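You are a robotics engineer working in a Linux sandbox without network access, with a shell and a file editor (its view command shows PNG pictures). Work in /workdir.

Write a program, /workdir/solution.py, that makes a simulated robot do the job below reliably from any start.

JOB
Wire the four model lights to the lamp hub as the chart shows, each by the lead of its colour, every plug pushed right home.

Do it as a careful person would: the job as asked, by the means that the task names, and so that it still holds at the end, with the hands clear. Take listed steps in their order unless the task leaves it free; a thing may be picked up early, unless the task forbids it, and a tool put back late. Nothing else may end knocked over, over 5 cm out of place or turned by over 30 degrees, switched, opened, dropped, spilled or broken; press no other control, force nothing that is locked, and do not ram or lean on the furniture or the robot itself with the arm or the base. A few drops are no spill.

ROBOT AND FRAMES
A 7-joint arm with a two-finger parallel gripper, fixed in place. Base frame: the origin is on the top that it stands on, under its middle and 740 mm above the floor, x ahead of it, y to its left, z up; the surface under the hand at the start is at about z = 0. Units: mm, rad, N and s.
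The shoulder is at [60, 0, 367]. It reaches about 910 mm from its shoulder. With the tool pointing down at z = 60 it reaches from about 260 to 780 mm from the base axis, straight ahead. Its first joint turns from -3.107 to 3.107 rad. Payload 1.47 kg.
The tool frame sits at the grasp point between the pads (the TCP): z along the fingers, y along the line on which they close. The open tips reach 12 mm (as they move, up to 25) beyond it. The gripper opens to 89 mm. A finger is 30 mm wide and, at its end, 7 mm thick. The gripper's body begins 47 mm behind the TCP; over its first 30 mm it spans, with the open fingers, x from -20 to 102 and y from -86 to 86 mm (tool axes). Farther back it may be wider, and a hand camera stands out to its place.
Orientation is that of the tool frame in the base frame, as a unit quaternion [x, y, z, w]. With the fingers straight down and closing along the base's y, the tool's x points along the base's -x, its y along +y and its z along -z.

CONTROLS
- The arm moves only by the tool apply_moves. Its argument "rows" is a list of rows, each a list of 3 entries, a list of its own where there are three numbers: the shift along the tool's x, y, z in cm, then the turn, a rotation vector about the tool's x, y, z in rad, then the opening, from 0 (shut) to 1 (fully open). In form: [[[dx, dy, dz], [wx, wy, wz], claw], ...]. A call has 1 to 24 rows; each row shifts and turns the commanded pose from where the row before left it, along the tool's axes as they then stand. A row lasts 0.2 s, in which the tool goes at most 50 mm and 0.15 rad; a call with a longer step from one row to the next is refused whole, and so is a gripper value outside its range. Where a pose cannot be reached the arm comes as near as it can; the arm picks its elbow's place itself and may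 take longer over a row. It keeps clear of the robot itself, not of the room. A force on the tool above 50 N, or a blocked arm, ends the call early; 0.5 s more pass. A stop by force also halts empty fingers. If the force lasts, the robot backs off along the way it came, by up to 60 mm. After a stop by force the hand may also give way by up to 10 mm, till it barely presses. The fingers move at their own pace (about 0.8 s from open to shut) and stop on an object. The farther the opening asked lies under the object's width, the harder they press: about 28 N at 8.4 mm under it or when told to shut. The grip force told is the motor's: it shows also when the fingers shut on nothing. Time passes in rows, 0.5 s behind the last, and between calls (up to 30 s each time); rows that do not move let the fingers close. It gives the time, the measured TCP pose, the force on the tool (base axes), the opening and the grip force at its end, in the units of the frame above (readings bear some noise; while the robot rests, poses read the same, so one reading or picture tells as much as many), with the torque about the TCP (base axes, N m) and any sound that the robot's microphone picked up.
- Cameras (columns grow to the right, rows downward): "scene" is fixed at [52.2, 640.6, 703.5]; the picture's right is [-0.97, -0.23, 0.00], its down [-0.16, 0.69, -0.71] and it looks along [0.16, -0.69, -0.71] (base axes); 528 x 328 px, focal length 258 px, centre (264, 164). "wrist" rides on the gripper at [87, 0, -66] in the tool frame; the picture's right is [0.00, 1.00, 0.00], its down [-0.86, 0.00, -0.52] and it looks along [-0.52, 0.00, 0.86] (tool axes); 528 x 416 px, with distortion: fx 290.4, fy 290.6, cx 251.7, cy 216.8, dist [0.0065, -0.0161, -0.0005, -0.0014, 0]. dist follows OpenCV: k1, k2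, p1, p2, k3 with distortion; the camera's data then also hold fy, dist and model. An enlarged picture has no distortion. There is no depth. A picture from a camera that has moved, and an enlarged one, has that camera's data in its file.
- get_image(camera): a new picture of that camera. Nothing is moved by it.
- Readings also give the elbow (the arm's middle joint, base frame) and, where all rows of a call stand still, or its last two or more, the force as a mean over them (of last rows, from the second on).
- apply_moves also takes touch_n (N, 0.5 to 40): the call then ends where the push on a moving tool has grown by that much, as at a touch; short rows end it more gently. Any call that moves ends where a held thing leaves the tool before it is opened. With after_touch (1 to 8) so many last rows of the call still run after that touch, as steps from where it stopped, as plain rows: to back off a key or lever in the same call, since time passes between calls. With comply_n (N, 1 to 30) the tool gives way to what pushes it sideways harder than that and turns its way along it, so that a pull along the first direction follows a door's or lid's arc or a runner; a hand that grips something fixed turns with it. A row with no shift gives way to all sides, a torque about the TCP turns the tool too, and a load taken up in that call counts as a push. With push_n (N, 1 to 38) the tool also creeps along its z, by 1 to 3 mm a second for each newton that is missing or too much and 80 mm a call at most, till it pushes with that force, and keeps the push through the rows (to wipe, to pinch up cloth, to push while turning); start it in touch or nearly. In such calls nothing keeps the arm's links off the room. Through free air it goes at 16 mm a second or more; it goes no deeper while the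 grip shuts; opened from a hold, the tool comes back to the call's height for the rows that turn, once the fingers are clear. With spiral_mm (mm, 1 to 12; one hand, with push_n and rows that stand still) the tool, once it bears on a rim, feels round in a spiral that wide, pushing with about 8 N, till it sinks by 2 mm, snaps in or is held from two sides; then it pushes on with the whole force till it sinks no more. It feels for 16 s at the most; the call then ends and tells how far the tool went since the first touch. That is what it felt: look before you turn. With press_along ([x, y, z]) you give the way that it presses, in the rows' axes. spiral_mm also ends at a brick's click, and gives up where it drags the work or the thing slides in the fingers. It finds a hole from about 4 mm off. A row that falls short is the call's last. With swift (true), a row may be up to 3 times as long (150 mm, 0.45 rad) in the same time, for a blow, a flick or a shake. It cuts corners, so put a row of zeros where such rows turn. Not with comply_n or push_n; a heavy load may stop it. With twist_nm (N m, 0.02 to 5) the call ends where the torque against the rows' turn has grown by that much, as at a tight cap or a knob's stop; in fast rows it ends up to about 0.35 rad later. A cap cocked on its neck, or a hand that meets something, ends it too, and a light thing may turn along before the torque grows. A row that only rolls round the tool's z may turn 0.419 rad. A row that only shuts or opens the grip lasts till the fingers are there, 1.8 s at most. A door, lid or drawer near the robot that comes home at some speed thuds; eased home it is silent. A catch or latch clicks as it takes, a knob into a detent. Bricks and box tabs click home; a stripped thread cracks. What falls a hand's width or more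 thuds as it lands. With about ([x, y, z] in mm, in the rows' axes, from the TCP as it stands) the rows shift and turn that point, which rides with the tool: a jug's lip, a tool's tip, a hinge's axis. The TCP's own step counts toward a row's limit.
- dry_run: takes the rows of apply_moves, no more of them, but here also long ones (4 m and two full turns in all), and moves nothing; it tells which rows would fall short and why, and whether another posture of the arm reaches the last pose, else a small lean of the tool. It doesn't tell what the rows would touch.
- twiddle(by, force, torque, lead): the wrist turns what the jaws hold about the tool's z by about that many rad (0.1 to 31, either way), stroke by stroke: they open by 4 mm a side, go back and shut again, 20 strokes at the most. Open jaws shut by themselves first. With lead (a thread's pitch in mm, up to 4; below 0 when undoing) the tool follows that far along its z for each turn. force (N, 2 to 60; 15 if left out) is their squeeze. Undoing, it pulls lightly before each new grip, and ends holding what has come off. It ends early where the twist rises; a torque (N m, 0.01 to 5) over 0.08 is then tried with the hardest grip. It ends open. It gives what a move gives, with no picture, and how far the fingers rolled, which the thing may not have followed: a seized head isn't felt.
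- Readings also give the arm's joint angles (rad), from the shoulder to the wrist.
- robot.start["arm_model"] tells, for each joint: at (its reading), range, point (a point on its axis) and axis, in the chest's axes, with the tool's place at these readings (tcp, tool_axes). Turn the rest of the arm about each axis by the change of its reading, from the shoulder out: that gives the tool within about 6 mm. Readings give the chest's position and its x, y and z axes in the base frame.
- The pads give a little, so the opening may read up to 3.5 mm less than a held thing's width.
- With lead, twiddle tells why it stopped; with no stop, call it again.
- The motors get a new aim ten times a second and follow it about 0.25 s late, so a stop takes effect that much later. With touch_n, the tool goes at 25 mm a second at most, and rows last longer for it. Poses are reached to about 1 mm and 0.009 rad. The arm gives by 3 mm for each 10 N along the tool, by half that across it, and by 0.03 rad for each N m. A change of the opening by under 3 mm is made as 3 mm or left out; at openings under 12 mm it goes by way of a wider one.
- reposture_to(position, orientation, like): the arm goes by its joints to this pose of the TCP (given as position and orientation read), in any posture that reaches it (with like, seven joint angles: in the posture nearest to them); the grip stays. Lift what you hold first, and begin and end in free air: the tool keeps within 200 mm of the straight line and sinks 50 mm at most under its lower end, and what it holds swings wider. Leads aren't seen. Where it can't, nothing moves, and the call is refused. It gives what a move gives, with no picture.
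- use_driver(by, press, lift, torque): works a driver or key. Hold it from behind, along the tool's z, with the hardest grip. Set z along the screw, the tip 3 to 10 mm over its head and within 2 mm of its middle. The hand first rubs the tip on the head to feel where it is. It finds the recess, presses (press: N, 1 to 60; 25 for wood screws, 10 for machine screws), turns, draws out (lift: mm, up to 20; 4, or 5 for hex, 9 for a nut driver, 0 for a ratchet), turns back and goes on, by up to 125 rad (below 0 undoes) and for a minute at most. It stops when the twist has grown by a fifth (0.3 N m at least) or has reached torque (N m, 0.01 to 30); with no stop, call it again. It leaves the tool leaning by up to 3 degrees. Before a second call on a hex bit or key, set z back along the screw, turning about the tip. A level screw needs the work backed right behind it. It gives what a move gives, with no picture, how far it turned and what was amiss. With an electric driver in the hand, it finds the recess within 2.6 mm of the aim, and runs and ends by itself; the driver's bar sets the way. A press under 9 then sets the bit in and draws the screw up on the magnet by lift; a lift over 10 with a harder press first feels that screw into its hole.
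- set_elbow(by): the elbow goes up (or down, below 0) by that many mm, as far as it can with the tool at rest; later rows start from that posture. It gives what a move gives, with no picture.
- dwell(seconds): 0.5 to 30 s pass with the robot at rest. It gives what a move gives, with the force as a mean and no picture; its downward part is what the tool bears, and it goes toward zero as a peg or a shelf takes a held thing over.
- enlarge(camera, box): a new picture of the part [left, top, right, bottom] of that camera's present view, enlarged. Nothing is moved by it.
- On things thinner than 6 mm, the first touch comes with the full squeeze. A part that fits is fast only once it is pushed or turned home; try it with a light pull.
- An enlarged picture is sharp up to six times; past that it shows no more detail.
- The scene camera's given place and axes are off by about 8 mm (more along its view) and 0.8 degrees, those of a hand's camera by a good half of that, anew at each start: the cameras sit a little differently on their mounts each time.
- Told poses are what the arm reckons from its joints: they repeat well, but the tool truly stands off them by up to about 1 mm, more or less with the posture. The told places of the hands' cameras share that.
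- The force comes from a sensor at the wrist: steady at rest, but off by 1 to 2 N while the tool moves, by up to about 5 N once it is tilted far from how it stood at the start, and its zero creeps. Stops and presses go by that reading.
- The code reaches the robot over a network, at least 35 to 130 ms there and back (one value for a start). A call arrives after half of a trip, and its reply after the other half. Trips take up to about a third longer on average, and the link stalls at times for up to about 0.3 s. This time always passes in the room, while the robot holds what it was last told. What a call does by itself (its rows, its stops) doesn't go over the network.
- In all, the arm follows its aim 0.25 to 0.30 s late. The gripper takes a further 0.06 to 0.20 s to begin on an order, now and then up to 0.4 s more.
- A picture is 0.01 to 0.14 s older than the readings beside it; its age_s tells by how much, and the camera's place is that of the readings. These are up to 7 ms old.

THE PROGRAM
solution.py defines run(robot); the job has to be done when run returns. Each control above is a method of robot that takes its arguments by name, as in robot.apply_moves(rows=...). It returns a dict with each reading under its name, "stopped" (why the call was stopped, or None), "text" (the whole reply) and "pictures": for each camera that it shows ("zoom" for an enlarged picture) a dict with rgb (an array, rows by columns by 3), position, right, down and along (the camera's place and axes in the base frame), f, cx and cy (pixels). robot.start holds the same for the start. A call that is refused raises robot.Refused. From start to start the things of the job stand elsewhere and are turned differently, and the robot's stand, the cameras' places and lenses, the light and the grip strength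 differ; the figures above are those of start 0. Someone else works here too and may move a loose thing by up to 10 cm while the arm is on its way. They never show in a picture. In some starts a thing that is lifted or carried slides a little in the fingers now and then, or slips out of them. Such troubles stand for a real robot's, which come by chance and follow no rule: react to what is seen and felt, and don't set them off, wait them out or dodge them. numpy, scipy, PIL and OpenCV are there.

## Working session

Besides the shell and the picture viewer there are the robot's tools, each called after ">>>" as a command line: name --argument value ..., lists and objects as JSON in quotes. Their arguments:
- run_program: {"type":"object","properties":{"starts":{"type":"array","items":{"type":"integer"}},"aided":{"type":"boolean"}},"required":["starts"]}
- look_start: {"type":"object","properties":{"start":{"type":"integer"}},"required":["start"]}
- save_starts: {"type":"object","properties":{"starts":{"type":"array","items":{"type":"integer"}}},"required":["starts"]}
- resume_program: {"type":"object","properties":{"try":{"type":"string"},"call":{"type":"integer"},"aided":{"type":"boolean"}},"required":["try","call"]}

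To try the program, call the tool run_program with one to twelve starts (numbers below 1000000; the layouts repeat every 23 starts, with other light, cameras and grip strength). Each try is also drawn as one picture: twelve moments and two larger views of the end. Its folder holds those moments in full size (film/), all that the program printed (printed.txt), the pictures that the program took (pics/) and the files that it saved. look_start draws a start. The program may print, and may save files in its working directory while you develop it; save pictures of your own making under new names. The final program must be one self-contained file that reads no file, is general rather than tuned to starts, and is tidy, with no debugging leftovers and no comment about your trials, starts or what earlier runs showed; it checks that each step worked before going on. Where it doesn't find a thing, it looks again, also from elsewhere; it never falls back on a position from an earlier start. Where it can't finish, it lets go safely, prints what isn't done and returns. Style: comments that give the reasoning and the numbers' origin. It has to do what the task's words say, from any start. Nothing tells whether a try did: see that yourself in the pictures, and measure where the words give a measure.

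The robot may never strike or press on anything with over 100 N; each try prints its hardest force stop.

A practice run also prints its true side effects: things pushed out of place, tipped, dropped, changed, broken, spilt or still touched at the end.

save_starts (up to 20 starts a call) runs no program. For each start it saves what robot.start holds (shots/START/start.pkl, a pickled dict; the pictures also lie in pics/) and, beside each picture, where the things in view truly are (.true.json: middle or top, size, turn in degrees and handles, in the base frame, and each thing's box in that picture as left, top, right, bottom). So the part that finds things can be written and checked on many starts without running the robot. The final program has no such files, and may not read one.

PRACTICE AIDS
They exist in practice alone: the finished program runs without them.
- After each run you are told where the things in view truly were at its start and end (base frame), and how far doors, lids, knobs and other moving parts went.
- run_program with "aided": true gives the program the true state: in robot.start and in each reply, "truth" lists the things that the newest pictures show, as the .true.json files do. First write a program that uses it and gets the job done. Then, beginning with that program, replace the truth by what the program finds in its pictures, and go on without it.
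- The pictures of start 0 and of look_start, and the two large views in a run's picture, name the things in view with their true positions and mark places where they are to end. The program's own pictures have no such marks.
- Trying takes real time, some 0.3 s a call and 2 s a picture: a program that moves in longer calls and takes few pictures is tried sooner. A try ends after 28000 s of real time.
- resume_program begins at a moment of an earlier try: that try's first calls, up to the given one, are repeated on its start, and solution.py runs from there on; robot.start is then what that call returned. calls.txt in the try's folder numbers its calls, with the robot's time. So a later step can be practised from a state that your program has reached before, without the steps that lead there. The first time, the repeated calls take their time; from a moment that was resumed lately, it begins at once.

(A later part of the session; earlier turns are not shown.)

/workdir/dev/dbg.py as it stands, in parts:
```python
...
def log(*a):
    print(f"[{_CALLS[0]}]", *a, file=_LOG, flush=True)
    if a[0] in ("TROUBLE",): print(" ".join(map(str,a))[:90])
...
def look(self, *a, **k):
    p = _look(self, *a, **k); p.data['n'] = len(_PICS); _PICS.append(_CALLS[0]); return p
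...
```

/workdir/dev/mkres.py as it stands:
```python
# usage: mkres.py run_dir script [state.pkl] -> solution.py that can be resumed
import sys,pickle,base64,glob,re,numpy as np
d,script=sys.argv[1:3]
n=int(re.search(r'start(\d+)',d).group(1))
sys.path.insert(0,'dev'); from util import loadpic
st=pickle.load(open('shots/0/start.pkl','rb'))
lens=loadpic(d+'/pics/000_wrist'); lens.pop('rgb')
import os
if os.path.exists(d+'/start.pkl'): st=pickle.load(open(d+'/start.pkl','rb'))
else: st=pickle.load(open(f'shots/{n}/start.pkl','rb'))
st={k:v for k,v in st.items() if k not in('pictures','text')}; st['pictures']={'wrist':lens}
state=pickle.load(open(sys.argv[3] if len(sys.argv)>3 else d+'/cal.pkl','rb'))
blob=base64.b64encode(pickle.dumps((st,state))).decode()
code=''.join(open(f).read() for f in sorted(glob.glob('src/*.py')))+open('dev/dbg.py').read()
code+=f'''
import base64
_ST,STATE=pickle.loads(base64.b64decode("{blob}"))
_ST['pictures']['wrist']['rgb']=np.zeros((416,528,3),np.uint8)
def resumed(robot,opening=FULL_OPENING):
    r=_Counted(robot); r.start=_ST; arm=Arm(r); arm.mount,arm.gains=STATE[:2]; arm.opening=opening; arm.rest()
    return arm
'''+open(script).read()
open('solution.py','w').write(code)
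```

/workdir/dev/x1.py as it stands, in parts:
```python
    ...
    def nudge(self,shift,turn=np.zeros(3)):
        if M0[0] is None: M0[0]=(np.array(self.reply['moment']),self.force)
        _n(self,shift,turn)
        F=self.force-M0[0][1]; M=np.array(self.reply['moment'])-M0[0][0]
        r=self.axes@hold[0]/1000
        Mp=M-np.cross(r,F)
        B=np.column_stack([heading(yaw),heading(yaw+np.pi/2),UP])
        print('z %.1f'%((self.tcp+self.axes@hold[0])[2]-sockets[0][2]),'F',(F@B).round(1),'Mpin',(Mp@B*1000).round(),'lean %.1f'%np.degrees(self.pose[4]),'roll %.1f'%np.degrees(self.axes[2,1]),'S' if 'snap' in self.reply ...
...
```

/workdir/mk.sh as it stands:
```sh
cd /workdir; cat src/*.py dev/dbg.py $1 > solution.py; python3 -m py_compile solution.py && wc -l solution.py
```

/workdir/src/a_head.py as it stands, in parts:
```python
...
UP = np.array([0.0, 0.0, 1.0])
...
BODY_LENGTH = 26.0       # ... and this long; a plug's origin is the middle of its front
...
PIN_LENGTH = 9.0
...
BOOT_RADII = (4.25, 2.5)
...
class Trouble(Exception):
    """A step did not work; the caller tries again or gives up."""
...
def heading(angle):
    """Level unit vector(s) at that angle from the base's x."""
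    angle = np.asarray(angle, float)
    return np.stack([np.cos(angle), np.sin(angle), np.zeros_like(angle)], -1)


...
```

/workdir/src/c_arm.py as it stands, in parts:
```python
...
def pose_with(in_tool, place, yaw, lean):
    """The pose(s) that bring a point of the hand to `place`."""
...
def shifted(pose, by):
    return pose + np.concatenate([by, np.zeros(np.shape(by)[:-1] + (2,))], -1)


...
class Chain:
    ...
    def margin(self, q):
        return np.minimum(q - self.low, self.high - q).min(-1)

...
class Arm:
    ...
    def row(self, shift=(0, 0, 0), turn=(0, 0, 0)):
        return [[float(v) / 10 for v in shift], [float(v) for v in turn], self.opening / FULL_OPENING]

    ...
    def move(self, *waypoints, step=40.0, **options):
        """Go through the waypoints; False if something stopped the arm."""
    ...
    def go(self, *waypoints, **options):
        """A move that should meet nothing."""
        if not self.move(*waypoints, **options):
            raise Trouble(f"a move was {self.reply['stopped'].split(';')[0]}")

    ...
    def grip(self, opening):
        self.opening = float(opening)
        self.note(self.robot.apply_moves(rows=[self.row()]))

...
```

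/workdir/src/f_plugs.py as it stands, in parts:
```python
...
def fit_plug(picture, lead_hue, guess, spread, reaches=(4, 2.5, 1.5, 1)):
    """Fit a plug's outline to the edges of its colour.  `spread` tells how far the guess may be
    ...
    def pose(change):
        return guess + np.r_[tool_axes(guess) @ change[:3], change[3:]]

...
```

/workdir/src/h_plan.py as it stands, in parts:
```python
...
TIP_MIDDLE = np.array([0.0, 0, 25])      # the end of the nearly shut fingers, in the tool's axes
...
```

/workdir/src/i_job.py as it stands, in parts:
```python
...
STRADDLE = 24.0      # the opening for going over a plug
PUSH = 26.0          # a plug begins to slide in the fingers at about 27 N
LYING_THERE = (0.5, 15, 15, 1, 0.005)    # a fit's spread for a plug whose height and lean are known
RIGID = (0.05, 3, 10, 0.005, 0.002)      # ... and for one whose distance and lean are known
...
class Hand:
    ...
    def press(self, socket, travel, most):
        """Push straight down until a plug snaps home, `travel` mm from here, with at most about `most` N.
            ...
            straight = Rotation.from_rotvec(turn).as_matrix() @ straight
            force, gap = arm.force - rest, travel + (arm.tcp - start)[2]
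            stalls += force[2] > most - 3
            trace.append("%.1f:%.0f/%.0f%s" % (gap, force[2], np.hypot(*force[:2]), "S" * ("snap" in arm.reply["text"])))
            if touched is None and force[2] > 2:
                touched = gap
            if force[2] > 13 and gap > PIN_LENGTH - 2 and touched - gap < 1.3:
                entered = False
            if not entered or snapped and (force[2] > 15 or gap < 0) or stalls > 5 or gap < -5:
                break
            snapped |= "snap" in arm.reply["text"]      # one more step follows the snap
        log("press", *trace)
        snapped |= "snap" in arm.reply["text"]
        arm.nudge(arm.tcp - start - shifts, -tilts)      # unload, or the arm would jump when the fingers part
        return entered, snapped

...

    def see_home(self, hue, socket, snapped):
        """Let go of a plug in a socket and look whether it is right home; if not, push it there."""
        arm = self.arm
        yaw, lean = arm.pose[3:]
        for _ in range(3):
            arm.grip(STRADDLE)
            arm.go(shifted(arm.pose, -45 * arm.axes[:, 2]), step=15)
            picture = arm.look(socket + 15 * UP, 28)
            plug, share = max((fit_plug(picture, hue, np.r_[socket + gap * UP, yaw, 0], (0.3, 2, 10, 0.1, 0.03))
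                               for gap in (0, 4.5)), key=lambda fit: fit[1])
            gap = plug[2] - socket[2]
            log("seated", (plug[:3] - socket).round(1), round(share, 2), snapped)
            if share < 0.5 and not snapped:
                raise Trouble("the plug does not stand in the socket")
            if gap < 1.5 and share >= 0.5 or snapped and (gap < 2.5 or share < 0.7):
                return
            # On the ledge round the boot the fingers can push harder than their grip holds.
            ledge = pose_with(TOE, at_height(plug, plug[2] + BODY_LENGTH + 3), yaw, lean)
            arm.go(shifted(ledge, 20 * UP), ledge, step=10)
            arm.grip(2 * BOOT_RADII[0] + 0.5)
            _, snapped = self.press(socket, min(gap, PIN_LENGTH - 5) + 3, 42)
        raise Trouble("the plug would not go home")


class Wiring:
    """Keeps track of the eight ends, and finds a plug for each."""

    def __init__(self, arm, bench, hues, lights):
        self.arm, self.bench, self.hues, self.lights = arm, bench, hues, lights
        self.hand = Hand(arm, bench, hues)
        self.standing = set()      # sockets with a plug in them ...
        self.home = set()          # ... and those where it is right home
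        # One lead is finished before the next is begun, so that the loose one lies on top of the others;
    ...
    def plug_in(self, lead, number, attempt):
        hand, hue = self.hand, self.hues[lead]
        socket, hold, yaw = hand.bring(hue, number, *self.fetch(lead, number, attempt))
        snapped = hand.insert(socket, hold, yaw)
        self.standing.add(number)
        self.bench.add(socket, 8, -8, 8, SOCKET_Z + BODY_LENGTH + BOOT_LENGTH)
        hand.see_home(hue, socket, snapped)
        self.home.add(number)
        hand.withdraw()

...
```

>>> resume_program --try "022_start28" --call 142

```text
start 28: the program ran to its end; ended at 260 s after 22 calls; force stops 0; side effects: yellow lead b is still touched; yellow lead is still touched; picture: runs/025_start28/film.png
truly, at the start (base frame, mm): blue lead middle [247.0, 49.0, 2.0]; blue plug middle [375.0, 6.0, 7.0], turned -29.0 degrees; blue plug middle [345.0, -32.0, 7.0], turned -16.0 degrees; red lead middle [335.0, -10.0, 4.0]; red plug middle [441.0, 62.0, 7.0], turned 33.0 degrees; red plug middle [461.0, 18.0, 7.0], turned 43.0 degrees; yellow lead middle [677.0, -16.0, 2.0]; yellow plug middle [545.0, 11.0, 7.0], turned 178.0 degrees; yellow plug middle [552.0, -38.0, 7.0], turned 26.0 degrees; green lead middle [687.0, 125.0, 2.0]; green plug middle [553.0, 109.0, 7.0], turned 117.0 degrees; green plug middle [575.0, 65.0, 7.0], turned 135.0 degrees; wiring chart middle [439.0, -307.0, 133.0], turned 180.0 degrees
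truly, at the end (base frame, mm): blue lead middle [247.0, 49.0, 2.0]; blue plug middle [375.0, 6.0, 7.0], turned -29.0 degrees; blue plug middle [345.0, -32.0, 7.0], turned -16.0 degrees; red lead middle [335.0, -10.0, 4.0]; red plug middle [441.0, 62.0, 7.0], turned -67.0 degrees; red plug middle [461.0, 18.0, 7.0], turned 45.0 degrees; yellow lead middle [499.0, -51.0, 22.0]; yellow plug middle [510.0, 68.0, 7.0], turned 64.0 degrees; yellow plug middle [521.0, -108.0, 45.0], turned 142.0 degrees; green lead middle [687.0, 125.0, 2.0]; green plug middle [553.0, 109.0, 7.0], turned 117.0 degrees; green plug middle [575.0, 65.0, 7.0], turned 84.0 degrees; wiring chart middle [439.0, -307.0, 133.0], turned 180.0 degrees
[139.63 -29.89]
dz -2.2 F [0.  0.1 0.3] M [-25. -26.  10.] w 7.9 g 0  
dz -3.1 F [-0.1  0.1  0.5] M [ -8. -46.  -0.] w 7.9 g 0  
dz -3.2 F [0.4 0.5 4.5] M [-34. -29.  10.] w 7.9 g 1  
dz -3.3 F [0.2 0.1 6.3] M [  4. -37.   0.] w 7.9 g 0  
dz -3.4 F [-0.4  0.5  9.7] M [  3. -55.   9.] w 7.9 g 0  
dz -3.5 F [-0.1  0.9 11.9] M [ -6. -78.  -2.] w 7.9 g 0  
dz -3.9 F [-0.4  0.  14.8] M [ 67. -21. -20.] w 8.5 g 1  
dz -3.9 F [-0.5  0.3 16.1] M [43. 20. -2.] w 8.5 g 0  
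dz -4.0 F [ 0.2  0.1 18.2] M [11. 20.  9.] w 8.5 g 0  
dz -4.1 F [-0.3  0.4 20.1] M [ 33.   7. -12.] w 8.5 g 0  
dz -4.6 F [ 0.6  1.1 24. ] M [ 35.  84. -16.] w 8.5 g 1  
dz -4.7 F [ 0.6  0.9 25.9] M [ 47. 101. -15.] w 8.5 g 1  
dz -4.8 F [ 0.4  0.3 29. ] M [ 25. 115.   8.] w 8.5 g 0  
dz -5.2 F [ 0.9  0.9 30.8] M [ 23. 206.  14.] w 8.5 g 2  
dz -5.6 F [ 0.7  1.8 33.2] M [138. 202.  17.] w 10.4 g 5  
dz -5.7 F [-0.1  0.2 34.3] M [205. 188.  19.] w 10.4 g 5  
dz -5.8 F [ 1.9  1.8 37.6] M [172. 267.   6.] w 10.4 g 5  
dz -5.7 F [ 0.9  0.5 40.5] M [242. 247.  15.] w 10.4 g 5
```

```bash
cd /workdir && cat > dev/mkv.sh <<'EOF'
cd /workdir; sed "s/__V__/$3/" $2 > /tmp/x.py; python3 dev/mkres.py $1 /tmp/x.py $4
EOF
sh dev/mkv.sh runs/022_start28 dev/x3.py 1
```

```text
(no output)
```

>>> resume_program --try "022_start28" --call 142

```text
start 28: the program ran to its end; ended at 250 s after 13 calls; force stops 0; side effects: yellow lead b is still touched; picture: runs/026_start28/film.png
truly, at the start (base frame, mm): blue lead middle [247.0, 49.0, 2.0]; blue plug middle [375.0, 6.0, 7.0], turned -29.0 degrees; blue plug middle [345.0, -32.0, 7.0], turned -16.0 degrees; red lead middle [335.0, -10.0, 4.0]; red plug middle [441.0, 62.0, 7.0], turned 33.0 degrees; red plug middle [461.0, 18.0, 7.0], turned 43.0 degrees; yellow lead middle [677.0, -16.0, 2.0]; yellow plug middle [545.0, 11.0, 7.0], turned 178.0 degrees; yellow plug middle [552.0, -38.0, 7.0], turned 26.0 degrees; green lead middle [687.0, 125.0, 2.0]; green plug middle [553.0, 109.0, 7.0], turned 117.0 degrees; green plug middle [575.0, 65.0, 7.0], turned 135.0 degrees; wiring chart middle [439.0, -307.0, 133.0], turned 180.0 degrees
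truly, at the end (base frame, mm): blue lead middle [247.0, 49.0, 2.0]; blue plug middle [375.0, 6.0, 7.0], turned -29.0 degrees; blue plug middle [345.0, -32.0, 7.0], turned -16.0 degrees; red lead middle [335.0, -10.0, 4.0]; red plug middle [441.0, 62.0, 7.0], turned -67.0 degrees; red plug middle [461.0, 18.0, 7.0], turned 45.0 degrees; yellow lead middle [499.0, -51.0, 22.0]; yellow plug middle [510.0, 68.0, 7.0], turned 64.0 degrees; yellow plug middle [519.0, -104.0, 43.0], turned 136.0 degrees; green lead middle [687.0, 125.0, 2.0]; green plug middle [553.0, 109.0, 7.0], turned 117.0 degrees; green plug middle [575.0, 65.0, 7.0], turned 84.0 degrees; wiring chart middle [439.0, -307.0, 133.0], turned 180.0 degrees
[139.63 -29.89]
dz 0.0 F [0.9 0.5 2.3] M [-28.  19.   9.] w 13.1 g 28  
dz 0.0 F [2.5 1.4 7. ] M [ 7. -8.  4.] w 13.1 g 28  
dz 0.0 F [-0.3  0.7  7. ] M [ 4. 29. 53.] w 13.1 g 28  
dz -0.1 F [ 2.2  0.8 12. ] M [ 4. 26.  3.] w 13.1 g 28  
dz 0.0 F [ 0.9  0.8 13. ] M [-18.  47.  14.] w 13.1 g 28  
dz -0.1 F [ 1.3  0.7 16.9] M [ 18. -33.  12.] w 13.1 g 28  
dz -0.2 F [-0.4  0.6 17.3] M [-28.  32.  41.] w 13.1 g 28  
dz -1.6 F [ 0.6 -1.7 17.2] M [ 59.  79. -33.] w 12.8 g 28  
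dz -3.1 F [-1.1  0.2 16.9] M [ 51.  48. -25.] w 12.8 g 28 SNAP
```

```bash
cd /workdir && sh dev/mkv.sh runs/022_start28 dev/x3.py 3
```

```text
(no output)
```

>>> resume_program --try "022_start28" --call 142

```text
start 28: the program ran to its end; ended at 254 s after 16 calls; force stops 0; side effects: yellow lead b is still touched; yellow lead is still touched; picture: runs/027_start28/film.png
truly, at the start (base frame, mm): blue lead middle [247.0, 49.0, 2.0]; blue plug middle [375.0, 6.0, 7.0], turned -29.0 degrees; blue plug middle [345.0, -32.0, 7.0], turned -16.0 degrees; red lead middle [335.0, -10.0, 4.0]; red plug middle [441.0, 62.0, 7.0], turned 33.0 degrees; red plug middle [461.0, 18.0, 7.0], turned 43.0 degrees; yellow lead middle [677.0, -16.0, 2.0]; yellow plug middle [545.0, 11.0, 7.0], turned 178.0 degrees; yellow plug middle [552.0, -38.0, 7.0], turned 26.0 degrees; green lead middle [687.0, 125.0, 2.0]; green plug middle [553.0, 109.0, 7.0], turned 117.0 degrees; green plug middle [575.0, 65.0, 7.0], turned 135.0 degrees; wiring chart middle [439.0, -307.0, 133.0], turned 180.0 degrees
truly, at the end (base frame, mm): blue lead middle [247.0, 49.0, 2.0]; blue plug middle [375.0, 6.0, 7.0], turned -29.0 degrees; blue plug middle [345.0, -32.0, 7.0], turned -16.0 degrees; red lead middle [335.0, -10.0, 4.0]; red plug middle [441.0, 62.0, 7.0], turned -67.0 degrees; red plug middle [461.0, 18.0, 7.0], turned 45.0 degrees; yellow lead middle [500.0, -51.0, 21.0]; yellow plug middle [510.0, 68.0, 7.0], turned 64.0 degrees; yellow plug middle [520.0, -105.0, 42.0], turned 139.0 degrees; green lead middle [687.0, 125.0, 2.0]; green plug middle [553.0, 109.0, 7.0], turned 117.0 degrees; green plug middle [575.0, 65.0, 7.0], turned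 84.0 degrees; wiring chart middle [439.0, -307.0, 133.0], turned 180.0 degrees
[139.63 -29.89]
dz -0.8 F [ 0.3 -0.2  0.1] M [ 3. 23. 10.] w 7.9 g 0  
dz -1.7 F [ 0.1 -0.2  0. ] M [-6.  8. 10.] w 7.9 g 0  
dz -2.2 F [1.1 0.  4.4] M [28. 25. 10.] w 7.9 g 0  
dz -2.3 F [ 1.1 -0.2  6.2] M [ 8. 10. 11.] w 7.9 g 0  
dz -2.2 F [0.7 1.1 7.8] M [-17.  -1.  10.] w 7.9 g 0  
dz -2.3 F [ 0.7  0.1 11.2] M [ 64. -20.  11.] w 7.9 g 0  
dz -2.3 F [ 1.3  0.5 13.5] M [43.  2. 11.] w 7.9 g 0  
dz -2.4 F [ 1.8  0.6 17.1] M [49.  4.  2.] w 7.9 g 0  
dz -2.5 F [ 1.   0.7 18.7] M [96. 23.  1.] w 8.5 g 0  
dz -2.6 F [ 1.4  1.1 20.7] M [80. 29. 21.] w 8.5 g 0  
dz -6.4 F [ 0.1  0.2 16.1] M [ 8. 35. 10.] w 7.9 g 0 SNAP
```

```bash
cd /workdir && python3 - <<'EOF'
p='src/i_job.py'; s=open(p).read()
a=s.index('    def see_home('); b=s.index('class Wiring')
s=s[:a]+'''    def see_home(self, hue, socket, hold, snapped):
        """Let go of a plug in a socket and look whether it is right home; if not, push it there."""
        arm = self.arm
        yaw, lean = arm.pose[3:]
        away = shifted(arm.pose, -45 * arm.axes[:, 2])
        for attempt in range(5):
            arm.grip(STRADDLE)
            arm.move(away, step=15)
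            picture = arm.look(socket + 15 * UP, 28)
            plug, share = max((fit_plug(picture, hue, np.r_[socket + gap * UP, yaw, 0], (0.3, 2, 10, 0.1, 0.03))
                               for gap in (0, 4.5)), key=lambda fit: fit[1])
            gap = plug[2] - socket[2]
            log("seated", (plug[:3] - socket).round(1), round(share, 2), snapped)
            if share < 0.5 and not snapped:
                raise Trouble("the plug does not stand in the socket")
            if gap < 1.5 and share >= 0.5 or snapped and (gap < 2.5 or share < 0.7):
                return
            if attempt < 2:      # a plug that was held aslant jams; let go of, it stands straight
                arm.go(pose_with(hold[0], plug[:3], yaw, lean), step=10, touch_n=5)
                arm.grip(0)
                _, snapped = self.press(socket, gap, PUSH)
            elif attempt < 4:    # flat on the ledge round the boot, the tips can push harder than a grip holds
                ledge = pose_with(TIP_MIDDLE, plug[:3] + (BODY_LENGTH + 3) * UP, yaw, 0)
                arm.go(shifted(ledge, 20 * (UP + heading(yaw))), ledge, step=10, touch_n=4)
                arm.grip(2 * BOOT_RADII[0] + 0.5)
                _, snapped = self.press(socket, min(gap, PIN_LENGTH - 5) + 3, LEDGE_PUSH)
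        raise Trouble("the plug would not go home")


'''+s[b:]
s=s.replace("hand.see_home(hue, socket, snapped)","hand.see_home(hue, socket, hold, snapped)")
s=s.replace("LYING_THERE = (0.5","LEDGE_PUSH = 40.0    # more than the stiffest plug takes, and short of the robot's stop at 50 N\nLYING_THERE = (0.5",1)
s=s.replace('''            if not entered or snapped and (force[2] > 15 or gap < 0) or stalls > 5 or gap < -5:
                break''','''            if arm.reply["stopped"]:      # the robot has backed off by itself
                return entered, snapped or "snap" in arm.reply["text"]
            if not entered or snapped and (force[2] > 15 or gap < 0) or stalls > 5 or gap < -5:
                break''')
open(p,'w').write(s)
EOF
sh mk.sh
```

```text
1497 solution.py
```

>>> run_program --starts '[29,30,31,32,33,34]'

```text
start 29: the program ran to its end; ended at 1190 s after 736 calls; force stops 0; side effects: none; picture: runs/028_start29/film.png
truly, at the start (base frame, mm): blue lead middle [271.0, 24.0, 2.0]; blue plug middle [385.0, 78.0, 7.0], turned 141.0 degrees; blue plug middle [402.0, 33.0, 7.0], turned -86.0 degrees; red lead middle [361.0, 116.0, 2.0]; red plug middle [481.0, 177.0, 7.0], turned 25.0 degrees; red plug middle [488.0, 129.0, 7.0], turned -82.0 degrees; yellow lead middle [698.0, 70.0, 3.0]; yellow plug middle [564.0, 71.0, 7.0], turned 149.0 degrees; yellow plug middle [578.0, 24.0, 7.0], turned 58.0 degrees; green lead middle [731.0, 135.0, 3.0]; green plug middle [604.0, 184.0, 7.0], turned 39.0 degrees; green plug middle [604.0, 135.0, 7.0], turned -128.0 degrees; wiring chart middle [432.0, -251.0, 133.0], turned -178.0 degrees
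truly, at the end (base frame, mm): blue lead middle [667.0, -98.0, 81.0]; blue plug middle [810.0, -55.0, 42.0], turned -66.0 degrees; blue plug middle [530.0, -55.0, 42.0], turned -100.0 degrees; red lead middle [533.0, -68.0, 54.0]; red plug middle [451.0, -56.0, 43.0], turned -88.0 degrees; red plug middle [695.0, -55.0, 42.0], turned -121.0 degrees; yellow lead middle [491.0, -40.0, 61.0]; yellow plug middle [325.0, -55.0, 42.0], turned 91.0 degrees; yellow plug middle [570.0, -55.0, 42.0], turned 140.0 degrees; green lead middle [383.0, -55.0, 58.0]; green plug middle [210.0, -55.0, 42.0], turned 50.0 degrees; green plug middle [490.0, -55.0, 42.0], turned 117.0 degrees; wiring chart middle [432.0, -251.0, 133.0], turned -178.0 degrees
TROUBLE 3 3 a move was stopped in row 2: the force on the tool changed by as much as was a
TROUBLE 3 3 the plug is not seen to lie on the table
TROUBLE 3 5 the plug is not seen to lie on the table

start 30: the program ran to its end; ended at 1165 s after 675 calls; force stops 0; side effects: none; picture: runs/028_start30/film.png
truly, at the start (base frame, mm): blue lead middle [321.0, -16.0, 2.0]; blue plug middle [443.0, 29.0, 7.0], turned 134.0 degrees; blue plug middle [452.0, -19.0, 7.0], turned -129.0 degrees; red lead middle [256.0, 121.0, 2.0]; red plug middle [391.0, 125.0, 7.0], turned -1.0 degrees; red plug middle [376.0, 78.0, 7.0], turned -108.0 degrees; yellow lead middle [694.0, -9.0, 2.0]; yellow plug middle [568.0, 23.0, 7.0], turned -146.0 degrees; yellow plug middle [564.0, -26.0, 7.0], turned 9.0 degrees; green lead middle [752.0, 108.0, 2.0]; green plug middle [618.0, 90.0, 7.0], turned 118.0 degrees; green plug middle [640.0, 46.0, 7.0], turned 135.0 degrees
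truly, at the end (base frame, mm): blue lead middle [582.0, -121.0, 78.0]; blue plug middle [760.0, -106.0, 42.0], turned 176.0 degrees; blue plug middle [480.0, -105.0, 42.0], turned -111.0 degrees; red lead middle [515.0, -157.0, 59.0]; red plug middle [645.0, -106.0, 42.0], turned -87.0 degrees; red plug middle [400.0, -105.0, 42.0], turned -141.0 degrees; yellow lead middle [397.0, -153.0, 53.0]; yellow plug middle [275.0, -105.0, 42.0], turned 76.0 degrees; yellow plug middle [520.0, -105.0, 42.0], turned 115.0 degrees; green lead middle [499.0, -154.0, 45.0]; green plug middle [464.0, -93.0, 39.0], turned -169.0 degrees; green plug middle [440.0, -105.0, 42.0], turned 100.0 degrees; wiring chart middle [503.0, -307.0, 133.0], turned -179.0 degrees
TROUBLE 2 7 the plug has shifted in the fingers
TROUBLE 2 7 the plug is not seen to lie on the table
TROUBLE 2 7 the fingers have no room beside the plug
TROUBLE 2 7 the fingers have no room beside the plug
TROUBLE 2 7 the fingers have no room beside the plug
TROUBLE 2 7 the fingers have no room beside the plug
TROUBLE 2 7 the fingers have no room beside the plug
TROUBLE 2 7 the fingers have no room beside the plug
Not done: the lead of port 3 is not home in its light.

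start 31: the program ran to its end; ended at 910 s after 519 calls; force stops 0; side effects: none; picture: runs/028_start31/film.png
truly, at the start (base frame, mm): blue lead middle [274.0, 30.0, 2.0]; blue plug middle [408.0, 34.0, 7.0], turned 152.0 degrees; blue plug middle [394.0, -12.0, 7.0], turned 74.0 degrees; red lead middle [376.0, 145.0, 2.0]; red plug middle [508.0, 119.0, 7.0], turned -92.0 degrees; red plug middle [484.0, 77.0, 7.0], turned -107.0 degrees; yellow lead middle [660.0, 76.0, 4.0]; yellow plug middle [539.0, 20.0, 7.0], turned 44.0 degrees; yellow plug middle [573.0, -15.0, 7.0], turned 21.0 degrees; green lead middle [783.0, 43.0, 2.0]; green plug middle [666.0, 109.0, 7.0], turned -12.0 degrees; wiring chart middle [555.0, -310.0, 133.0], turned -180.0 degrees
truly, at the end (base frame, mm): blue lead middle [651.0, -104.0, 56.0]; blue plug middle [810.0, -106.0, 42.0], turned -71.0 degrees; blue plug middle [530.0, -105.0, 42.0], turned -101.0 degrees; red lead middle [564.0, -158.0, 57.0]; red plug middle [695.0, -106.0, 42.0], turned -111.0 degrees; red plug middle [450.0, -105.0, 42.0], turned -157.0 degrees; yellow lead middle [446.0, -149.0, 52.0]; yellow plug middle [325.0, -105.0, 42.0], turned 59.0 degrees; yellow plug middle [570.0, -105.0, 42.0], turned 73.0 degrees; green lead middle [370.0, -102.0, 50.0]; green plug middle [210.0, -105.0, 42.0], turned 55.0 degrees; green plug middle [490.0, -105.0, 42.0], turned 109.0 degrees; wiring chart middle [555.0, -310.0, 133.0], turned -180.0 degrees

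start 32: the program ran to its end; ended at 1091 s after 598 calls; force stops 0; side effects: none; picture: runs/028_start32/film.png
truly, at the start (base frame, mm): blue lead middle [384.0, 35.0, 2.0]; blue plug middle [517.0, 19.0, 7.0], turned 149.0 degrees; blue plug middle [496.0, -25.0, 7.0], turned -15.0 degrees; red lead middle [297.0, 0.0, 3.0]; red plug middle [408.0, 77.0, 7.0], turned -155.0 degrees; red plug middle [420.0, 30.0, 7.0], turned -156.0 degrees; yellow lead middle [753.0, -44.0, 2.0]; yellow plug middle [620.0, -23.0, 7.0], turned -180.0 degrees; yellow plug middle [629.0, -71.0, 7.0], turned 29.0 degrees; green lead middle [717.0, 32.0, 2.0]; green plug middle [589.0, 76.0, 7.0], turned 91.0 degrees; green plug middle [590.0, 27.0, 7.0], turned 109.0 degrees
truly, at the end (base frame, mm): blue lead middle [674.0, -202.0, 74.0]; blue plug middle [530.0, -155.0, 42.0], turned -76.0 degrees; blue plug middle [810.0, -156.0, 42.0], turned -161.0 degrees; red lead middle [559.0, -202.0, 41.0]; red plug middle [695.0, -156.0, 42.0], turned 20.0 degrees; red plug middle [450.0, -155.0, 42.0], turned -131.0 degrees; yellow lead middle [433.0, -183.0, 53.0]; yellow plug middle [325.0, -155.0, 42.0], turned 60.0 degrees; yellow plug middle [570.0, -155.0, 42.0], turned 21.0 degrees; green lead middle [346.0, -202.0, 63.0]; green plug middle [209.0, -156.0, 42.0], turned 46.0 degrees; green plug middle [490.0, -155.0, 42.0], turned 109.0 degrees; wiring chart middle [577.0, -365.0, 133.0], turned 179.0 degrees

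start 33: the program crashed; ended at 876 s after 534 calls; force stops 0; side effects: blue lead a is still touched; picture: runs/028_start33/film.png
truly, at the start (base frame, mm): blue lead middle [252.0, -16.0, 2.0]; blue plug middle [374.0, 28.0, 7.0], turned 136.0 degrees; blue plug middle [383.0, -20.0, 7.0], turned -127.0 degrees; red lead middle [276.0, 152.0, 2.0]; red plug middle [406.0, 115.0, 7.0], turned -117.0 degrees; red plug middle [378.0, 76.0, 7.0], turned -112.0 degrees; yellow lead middle [569.0, 73.0, 6.0]; yellow plug middle [443.0, 41.0, 7.0], turned -155.0 degrees; yellow plug middle [468.0, -1.0, 7.0], turned 13.0 degrees; green lead middle [635.0, 64.0, 2.0]; green plug middle [512.0, 118.0, 7.0], turned 26.0 degrees; green plug middle [508.0, 69.0, 7.0], turned 133.0 degrees
truly, at the end (base frame, mm): blue lead middle [615.0, -148.0, 81.0]; blue plug middle [758.0, -104.0, 46.0], turned -90.0 degrees; red lead middle [511.0, -145.0, 45.0]; red plug middle [645.0, -106.0, 42.0], turned -105.0 degrees; red plug middle [400.0, -105.0, 42.0], turned -121.0 degrees; yellow lead middle [400.0, -150.0, 55.0]; yellow plug middle [275.0, -105.0, 42.0], turned 80.0 degrees; green lead middle [294.0, -150.0, 86.0]; green plug middle [159.0, -105.0, 42.0], turned 33.0 degrees; green plug middle [440.0, -105.0, 42.0], turned 109.0 degrees; wiring chart middle [459.0, -313.0, 133.0], turned 179.0 degrees
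TROUBLE 1 1 a change of posture was refused: it found no way there; nothing moved
Traceback (most recent call last):
  File "solution.py", line 1497, in run
    _run0(robot)
    ~~~~~^^^^^^^
  File "solution.py", line 1478, in run
    _run(_Counted(robot))
    ~~~~^^^^^^^^^^^^^^^^^
  File "solution.py", line 1449, in run
    for lead, number in Wiring(arm, bench, hues, lights).wire():
                        ~~~~~~~~~~~~~~~~~~~~~~~~~~~~~~~~~~~~~^^
  File "solution.py", line 1429, in wire
    self.plug_in(lead, number, attempt)
    ~~~~~~~~~~~~^^^^^^^^^^^^^^^^^^^^^^^
  File "solution.py", line 1399, in plug_in
    snapped = hand.insert(socket, hold, yaw)
  File "solution.py", line 1266, in insert
    entered, snapped = self.press(socket, PIN_LENGTH + 2.5, PUSH)
                       ~~~~~~~~~~^^^^^^^^^^^^^^^^^^^^^^^^^^^^^^^^
  File "solution.py", line 1225, in press
    arm.nudge(arm.tcp - start - shifts, -tilts)      # unload, or the arm would jump when the fingers part
    ~~~~~~~~~^^^^^^^^^^^^^^^^^^^^^^^^^^^^^^^^^^
  File "solution.py", line 337, in nudge
    self.note(self.robot.apply_moves(rows=[self.row(self.axes.T @ shift / 2, self.axes.T @ turn / 2)] * 2))
              ~~~~~~~~~~~~~~~~~~~~~~^^^^^^^^^^^^^^^^^^^^^^^^^^^^^^^^^^^^^^^^^^^^^^^^^^^^^^^^^^^^^^^^^^^^^^
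  File "solution.py", line 1474, in f
    return v(**kw)
Refused: row 1 steps farther than a row can; nothing moved

start 34: the program crashed; ended at 443 s after 282 calls; force stops 0; side effects: red lead a is still touched; picture: runs/028_start34/film.png
truly, at the start (base frame, mm): blue lead middle [255.0, -17.0, 2.0]; blue plug middle [377.0, 26.0, 7.0], turned 136.0 degrees; blue plug middle [386.0, -22.0, 7.0], turned -125.0 degrees; red lead middle [376.0, 180.0, -8.0]; red plug middle [497.0, 123.0, 7.0], turned -168.0 degrees; red plug middle [463.0, 89.0, 7.0], turned -156.0 degrees; yellow lead middle [626.0, -25.0, 2.0]; yellow plug middle [499.0, 21.0, 7.0], turned 174.0 degrees; yellow plug middle [498.0, -27.0, 7.0], turned -4.0 degrees; green lead middle [753.0, 62.0, 2.0]; green plug middle [627.0, 111.0, 7.0], turned 89.0 degrees; green plug middle [626.0, 62.0, 7.0], turned 107.0 degrees; wiring chart middle [515.0, -306.0, 133.0], turned -180.0 degrees
truly, at the end (base frame, mm): blue lead middle [255.0, -17.0, 2.0]; blue plug middle [377.0, 26.0, 7.0], turned 60.0 degrees; blue plug middle [386.0, -22.0, 7.0], turned -125.0 degrees; red lead middle [561.0, -155.0, 61.0]; red plug middle [693.0, -105.0, 43.0], turned -110.0 degrees; red plug middle [450.0, -105.0, 42.0], turned -154.0 degrees; yellow lead middle [447.0, -150.0, 51.0]; yellow plug middle [325.0, -105.0, 42.0], turned 79.0 degrees; yellow plug middle [570.0, -105.0, 42.0], turned 79.0 degrees; green lead middle [753.0, 62.0, 2.0]; green plug middle [627.0, 111.0, 7.0], turned 89.0 degrees; green plug middle [626.0, 62.0, 7.0], turned 107.0 degrees; wiring chart middle [515.0, -306.0, 133.0], turned -180.0 degrees
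Traceback (most recent call last):
  File "solution.py", line 1497, in run
    _run0(robot)
    ~~~~~^^^^^^^
  File "solution.py", line 1478, in run
    _run(_Counted(robot))
    ~~~~^^^^^^^^^^^^^^^^^
  File "solution.py", line 1449, in run
    for lead, number in Wiring(arm, bench, hues, lights).wire():
                        ~~~~~~~~~~~~~~~~~~~~~~~~~~~~~~~~~~~~~^^
  File "solution.py", line 1429, in wire
    self.plug_in(lead, number, attempt)
    ~~~~~~~~~~~~^^^^^^^^^^^^^^^^^^^^^^^
  File "solution.py", line 1399, in plug_in
    snapped = hand.insert(socket, hold, yaw)
  File "solution.py", line 1266, in insert
    entered, snapped = self.press(socket, PIN_LENGTH + 2.5, PUSH)
                       ~~~~~~~~~~^^^^^^^^^^^^^^^^^^^^^^^^^^^^^^^^
  File "solution.py", line 1225, in press
    arm.nudge(arm.tcp - start - shifts, -tilts)      # unload, or the arm would jump when the fingers part
    ~~~~~~~~~^^^^^^^^^^^^^^^^^^^^^^^^^^^^^^^^^^
  File "solution.py", line 337, in nudge
    self.note(self.robot.apply_moves(rows=[self.row(self.axes.T @ shift / 2, self.axes.T @ turn / 2)] * 2))
              ~~~~~~~~~~~~~~~~~~~~~~^^^^^^^^^^^^^^^^^^^^^^^^^^^^^^^^^^^^^^^^^^^^^^^^^^^^^^^^^^^^^^^^^^^^^^
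  File "solution.py", line 1474, in f
    return v(**kw)
Refused: row 1 steps farther than a row can; nothing moved
```

```bash
cd /workdir; tail -n 4 runs/028_start33/log.txt | cut -c1-700; tail -n 4 runs/028_start34/log.txt | cut -c1-700; grep -h "TROUBLE\|SLID\|CORD" runs/028_*/log.txt | cut -c1-150
```

```text
[473] hold 0.1 12.8 [-0.   0.7 -0.2] [ 7.2  0.7 38.6] 45.4 1.0
[474] insert 0.21 [ 76.  89. 179.]
[486] sight [ 1.6  1.4 -0.5] 2 [-0.  -0.6  0.2] 0.9
[533] press 9.0:1/1 8.2:2/3 7.7:3/0 7.0:5/2 6.7:6/1 6.3:8/1 6.1:11/1 5.8:13/1 5.8:14/2 5.5:16/1 4.6:14/4 4.5:15/5 4.5:14/7 4.3:15/6 4.3:13/9 3.8:13/8 3.7:14/10 3.3:14/11 3.3:14/11 3.3:14/10 3.3:14/10 3.3:14/10 3.3:14/11 3.2:14/13 3.2:14/12 3.2:14/12 3.2:14/12 3.2:14/12 3.2:14/11 3.2:14/10 3.2:14/11 3.2:14/11 3.1:14/12 3.2:13/11 3.2:14/11 3.2:14/12 3.2:13/12 3.2:14/12 3.2:13/12 3.2:13/12 3.2:13/12 3.2:13/12 3.1:15/12 3.1:14/12 3.1:14/13
[221] hold 0.2 13.2 [-0.  1. -0.] [ 6.8  1.  38.8] 44.9 0.72
[222] insert 0.58 [ 39.  69. 179.]
[234] sight [ 1.5 -1.9  0.3] 2 [-0.  -0.6 -0.1] 0.51
[281] press 8.8:-0/0 8.6:1/1 8.5:5/2 6.0:5/1 5.3:7/1 5.3:9/1 4.7:11/1 4.5:12/1 4.1:14/1 3.8:16/1 1.6:14/2 1.6:14/4 1.5:14/7 1.4:13/8S 1.3:13/10 1.3:13/9 1.4:12/10 1.4:12/10 1.4:12/10 1.4:12/10 1.3:13/10 1.2:13/10 1.2:13/10 1.2:13/10 1.2:12/10 1.2:12/10 1.3:12/10 1.3:10/13 1.3:11/13 1.2:12/13 1.2:13/12 1.2:13/12 1.2:13/12 1.1:12/14 1.1:12/14 1.1:13/12 1.1:13/13 1.1:12/12 1.1:12/14 1.0:12/14 1.0:12/14 1.0:12/15 1.0:11/16 1.0:11/16 1.0:11/16
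[207] CORD [np.float32(51.678017)] 30.0
[218] CORD [np.float32(51.678017)] 30.0
[229] CORD [np.float32(51.678017)] 30.0
[239] TROUBLE 3 3 a move was stopped in row 2: the force on the tool changed by as much as was asked
[317] TROUBLE 3 3 the plug is not seen to lie on the table
[334] TROUBLE 3 5 the plug is not seen to lie on the table
[696] CORD [np.float32(133.34218), np.float32(3.2549884)] 90.0
[707] CORD [np.float32(51.678017)] 90.0
[402] SLID [-0.1  0.9 -1.9] 0.2 0.65
[402] TROUBLE 2 7 the plug has shifted in the fingers
[451] TROUBLE 2 7 the plug is not seen to lie on the table
[632] TROUBLE 2 7 the fingers have no room beside the plug
[638] TROUBLE 2 7 the fingers have no room beside the plug
[648] TROUBLE 2 7 the fingers have no room beside the plug
[654] TROUBLE 2 7 the fingers have no room beside the plug
[664] TROUBLE 2 7 the fingers have no room beside the plug
[670] TROUBLE 2 7 the fingers have no room beside the plug
[205] CORD [np.float32(3.4598467)] 419.0
[383] TROUBLE 1 1 a change of posture was refused: it found no way there; nothing moved
[85] SLID [-0.2 -1.   1.7] 0.7 0.67
```

```bash
cd /workdir && grep "press\|seated" runs/028_*/log.txt | sed 's/runs\/028_start//; s/\/log.txt//' | awk '{ if ($2=="press") { printf "%s n=%d", $1, NF-2; for(i=(NF>7?NF-4:3);i<=NF;i++) printf " %s",$i; printf "\n" } else print "      ",$0 }' | grep -v "seated.*True" | cut -c1-120
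```

```text
29:[96] n=9 5.2:8/1 3.3:9/0 1.5:8/1S 0.9:12/2 0.8:16/2
29:[165] n=8 5.0:7/1 4.1:12/1 2.2:12/1 0.4:12/1S -0.3:18/2
29:[405] n=12 4.1:12/1 3.7:15/1 3.5:16/2 0.1:13/1S -1.0:16/1
29:[454] n=10 5.5:12/1 4.6:16/1 2.5:15/1 0.9:14/1S 0.6:19/3
29:[500] n=7 6.4:6/1 5.5:9/1 2.7:8/2 1.3:9/3S 0.4:15/0
29:[572] n=10 4.6:12/1 4.2:14/1 2.6:15/0 0.3:14/1S -0.2:18/1
29:[647] n=14 6.2:14/2 5.7:18/3 5.2:18/1 1.5:16/1S 1.1:19/3
29:[725] n=10 6.0:14/1 5.2:19/2 3.5:18/0 2.7:22/1S 2.4:26/1
30:[97] n=10 5.8:12/2 5.5:14/1 4.8:17/1 1.1:13/1S 0.6:18/1
30:[161] n=3 10.6:2/0 10.4:12/2 10.3:19/2
30:[173] n=9 5.9:16/1 5.1:21/0 2.9:21/1 1.4:20/1S 0.4:24/2
30:[221] n=9 4.9:11/1 4.4:14/1 2.1:13/1 0.6:14/1S 0.5:20/1
30:[294] n=12 4.1:15/2 4.0:16/1 2.4:17/1 -0.1:16/0S -0.2:21/3
30:[365] n=9 5.0:10/2 4.0:13/1 1.9:12/1 0.1:12/1S 0.0:17/2
30:[519] n=9 5.2:8/0 3.4:10/1 1.4:9/1S 0.6:12/2 0.6:16/1
30:[616] n=14 6.4:16/1 6.0:18/0 3.4:17/1 1.7:18/1S 1.6:21/3
31:[98] n=11 6.1:16/1 5.6:18/1 3.7:16/1 1.5:18/1S 1.1:20/0
31:[167] n=8 5.0:7/1 3.7:9/2 2.2:9/1 0.2:9/1S -0.0:15/2
31:[216] n=10 5.7:15/1 4.8:18/0 4.4:21/1 0.6:16/2S 0.5:22/2
31:[266] n=11 6.1:11/1 5.4:13/1 2.4:13/0 1.4:14/1S 1.3:18/2
31:[337] n=9 5.0:9/0 3.2:9/0 1.6:9/0S 1.1:12/1 1.1:16/2
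31:[384] n=8 5.2:9/2 4.2:14/2 3.7:18/2 0.9:14/0S -0.3:16/2
31:[456] n=10 4.4:10/2 1.4:8/1S 0.5:12/1 0.3:13/0 0.1:18/2
31:[508] n=13 5.2:12/1 3.6:13/2 2.6:13/1S 1.3:15/1 1.3:18/3
32:[100] n=10 3.3:7/0S 1.8:8/0 1.7:13/2 1.9:14/1 1.6:17/1
32:[192] n=9 5.3:12/1 4.5:16/2 2.4:13/1 0.7:14/1S 0.6:22/3
32:[263] n=9 6.0:12/2 5.3:15/3 3.3:15/1 2.2:15/1S 1.1:19/1
32:[336] n=12 4.9:12/1 4.4:13/0 4.1:15/1 0.2:14/0S 0.1:16/2
32:[407] n=9 5.4:10/1 4.9:13/2 3.6:14/1 1.9:14/1S 0.6:16/2
32:[455] n=9 5.4:17/1 4.7:22/2 2.6:21/2 0.8:23/1S 0.8:27/1
32:[522] n=5 9.3:0/1 9.3:5/2 9.1:8/1 9.1:13/2 9.1:16/1
32:[535] n=10 4.8:16/1 4.4:18/1 3.7:20/1 0.1:14/2S 0.0:21/3
32:[587] n=13 3.9:12/1 2.2:11/1S 1.1:13/2 1.0:14/1 1.0:18/6
33:[97] n=10 5.2:12/1 4.8:14/1 3.1:14/1 1.6:15/1S 1.4:18/2
33:[144] n=8 5.0:8/1 4.3:10/1 3.3:15/1 0.4:12/3S -0.7:17/5
33:[222] n=9 4.7:9/0 3.7:13/2 1.5:12/0 -0.1:12/1S -0.5:20/4
33:[273] n=12 5.3:16/1 4.5:19/1 3.9:20/1 1.2:17/2S 0.4:21/2
33:[321] n=9 4.7:8/1 3.8:9/1 1.8:10/1S 0.9:12/0 0.8:17/2
33:[368] n=8 7.0:14/1 6.1:18/1 3.9:16/1 2.0:16/0S 1.9:25/1
33:[449] n=10 5.8:12/0 5.4:15/1 4.5:18/1 1.2:14/2S 1.0:20/2
33:[533] n=45 3.2:13/12 3.2:13/12 3.1:15/12 3.1:14/12 3.1:14/13
34:[96] n=9 4.4:6/2 3.9:8/1 2.1:8/0 0.3:8/0S -0.6:13/3
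34:[143] n=8 5.0:6/1 3.9:8/1 2.7:12/2 -0.3:10/0S -1.3:12/0
34:[185] n=3 10.1:2/0 9.9:5/1 9.9:14/3
34:[197] n=9 6.6:12/2 6.1:15/1 5.2:19/1 2.6:16/1S 1.2:17/1
34:[281] n=45 1.0:12/14 1.0:12/15 1.0:11/16 1.0:11/16 1.0:11/16
```

View /workdir/runs/028_start33/film.png

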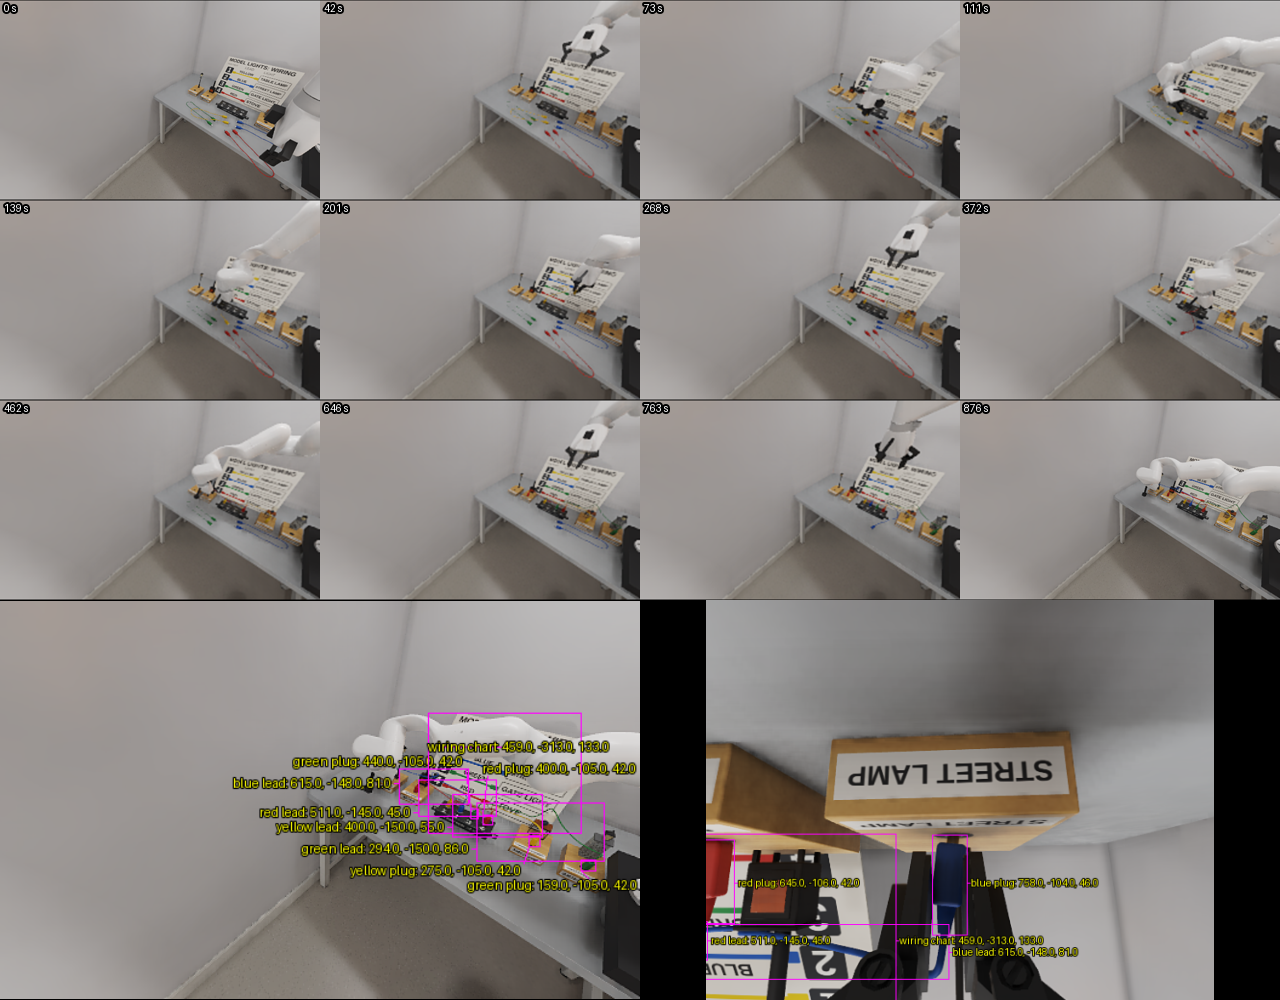

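```bash
cd /workdir && cat > dev/x4.py <<'EOF'
def run(robot):
    arm=resumed(robot,0)
    print(arm.reply['text'])
    print(arm.pose[:3],np.degrees(arm.pose[3:]), arm.chain.margin(arm.joints), arm.chain.low, arm.chain.high)
    print(robot.dry_run(rows=[arm.row(arm.axes.T@(-5*UP))])['text'])
    arm.look()
    robot.enlarge(camera="scene",box=[0,80,200,205])
    rest=arm.force
    arm.nudge(-2*UP); print(arm.reply['text'])
EOF
python3 dev/mkres.py runs/028_start34 dev/x4.py; sed -n 236,284p runs/028_start34/calls.txt | tr '\n' ';'
```

```text
236 399.4 s apply_moves;237 400.5 s apply_moves;238 401.6 s apply_moves;239 402.9 s apply_moves;240 403.9 s apply_moves;241 405.0 s apply_moves;242 406.1 s apply_moves;243 407.1 s apply_moves;244 408.2 s apply_moves;245 409.2 s apply_moves;246 410.3 s apply_moves;247 411.4 s apply_moves;248 412.5 s apply_moves;249 413.5 s apply_moves;250 414.6 s apply_moves;251 415.7 s apply_moves;252 416.6 s apply_moves;253 417.6 s apply_moves;254 418.5 s apply_moves;255 419.4 s apply_moves;256 420.2 s apply_moves;257 421.1 s apply_moves;258 422.0 s apply_moves;259 422.9 s apply_moves;260 423.7 s apply_moves;261 424.6 s apply_moves;262 425.5 s apply_moves;263 426.4 s apply_moves;264 427.4 s apply_moves;265 428.3 s apply_moves;266 429.2 s apply_moves;267 430.0 s apply_moves;268 430.9 s apply_moves;269 431.9 s apply_moves;270 432.7 s apply_moves;271 433.6 s apply_moves;272 434.4 s apply_moves;273 435.3 s apply_moves;274 436.2 s apply_moves;275 437.1 s apply_moves;276 437.9 s apply_moves;277 438.8 s apply_moves;278 439.7 s apply_moves;279 440.6 s apply_moves;280 441.5 s apply_moves;281 442.4 s apply_moves;
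```

>>> resume_program --try "028_start34" --call 250

```text
start 34: the program ran to its end; ended at 417 s after 5 calls; force stops 0; side effects: red lead a is still touched; picture: runs/029_start34/film.png
truly, at the start (base frame, mm): blue lead middle [255.0, -17.0, 2.0]; blue plug middle [377.0, 26.0, 7.0], turned 136.0 degrees; blue plug middle [386.0, -22.0, 7.0], turned -125.0 degrees; red lead middle [376.0, 180.0, -8.0]; red plug middle [497.0, 123.0, 7.0], turned -168.0 degrees; red plug middle [463.0, 89.0, 7.0], turned -156.0 degrees; yellow lead middle [626.0, -25.0, 2.0]; yellow plug middle [499.0, 21.0, 7.0], turned 174.0 degrees; yellow plug middle [498.0, -27.0, 7.0], turned -4.0 degrees; green lead middle [753.0, 62.0, 2.0]; green plug middle [627.0, 111.0, 7.0], turned 89.0 degrees; green plug middle [626.0, 62.0, 7.0], turned 107.0 degrees; wiring chart middle [515.0, -306.0, 133.0], turned -180.0 degrees
truly, at the end (base frame, mm): blue lead middle [255.0, -17.0, 2.0]; blue plug middle [377.0, 26.0, 7.0], turned 60.0 degrees; blue plug middle [386.0, -22.0, 7.0], turned -125.0 degrees; red lead middle [562.0, -156.0, 61.0]; red plug middle [694.0, -106.0, 43.0], turned -111.0 degrees; red plug middle [450.0, -105.0, 42.0], turned -154.0 degrees; yellow lead middle [447.0, -150.0, 51.0]; yellow plug middle [325.0, -105.0, 42.0], turned 79.0 degrees; yellow plug middle [570.0, -105.0, 42.0], turned 79.0 degrees; green lead middle [753.0, 62.0, 2.0]; green plug middle [627.0, 111.0, 7.0], turned 89.0 degrees; green plug middle [626.0, 62.0, 7.0], turned 107.0 degrees; wiring chart middle [515.0, -306.0, 133.0], turned -180.0 degrees
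time: 415.8
position: [702.4, -83.9, 62.1]
orientation: [0.768, 0.516, -0.312, 0.214]
ft_force: [6.6, -3.0, 12.6]
mean force: [6.67, -2.91, 12.75]
moment: [-0.42, -0.2, 0.25]
gripper_width: 13.2
grasp_force: 25.6
joint angles: [0.077, 1.566, 0.202, 0.368, -0.866, 1.658, -0.937]
elbow: [351.9, 33.0, 317.1]
chest position: [-0.1, -0.1, 367.1]
chest axes: [[1.0, 0.0, 0.0003], [0.0, 1.0, 0.0], [-0.0003, 0.0, 1.0]]
[702.4 -83.9  62.1] [-292.05  -44.48] 0.42036 [-3.05 -2.02 -3.05 -0.05 -3.05 -1.66 -3.05] [3.05 2.06 3.05 3.16 3.05 3.11 3.05]
every row is in reach
time: 417.4
position: [702.4, -83.9, 62.1]
orientation: [0.768, 0.516, -0.313, 0.213]
ft_force: [6.9, -1.8, 13.9]
moment: [-0.42, -0.18, 0.23]
gripper_width: 13.2
grasp_force: 26.1
joint angles: [0.079, 1.566, 0.197, 0.368, -0.86, 1.658, -0.937]
elbow: [351.9, 33.0, 317.1]
joints allow a turn about the tool's z of: [4.014, -2.094]
chest position: [-0.1, -0.1, 367.1]
chest axes: [[1.0, 0.0, 0.0003], [0.0, 1.0, -0.0001], [-0.0003, 0.0001, 1.0]]
```

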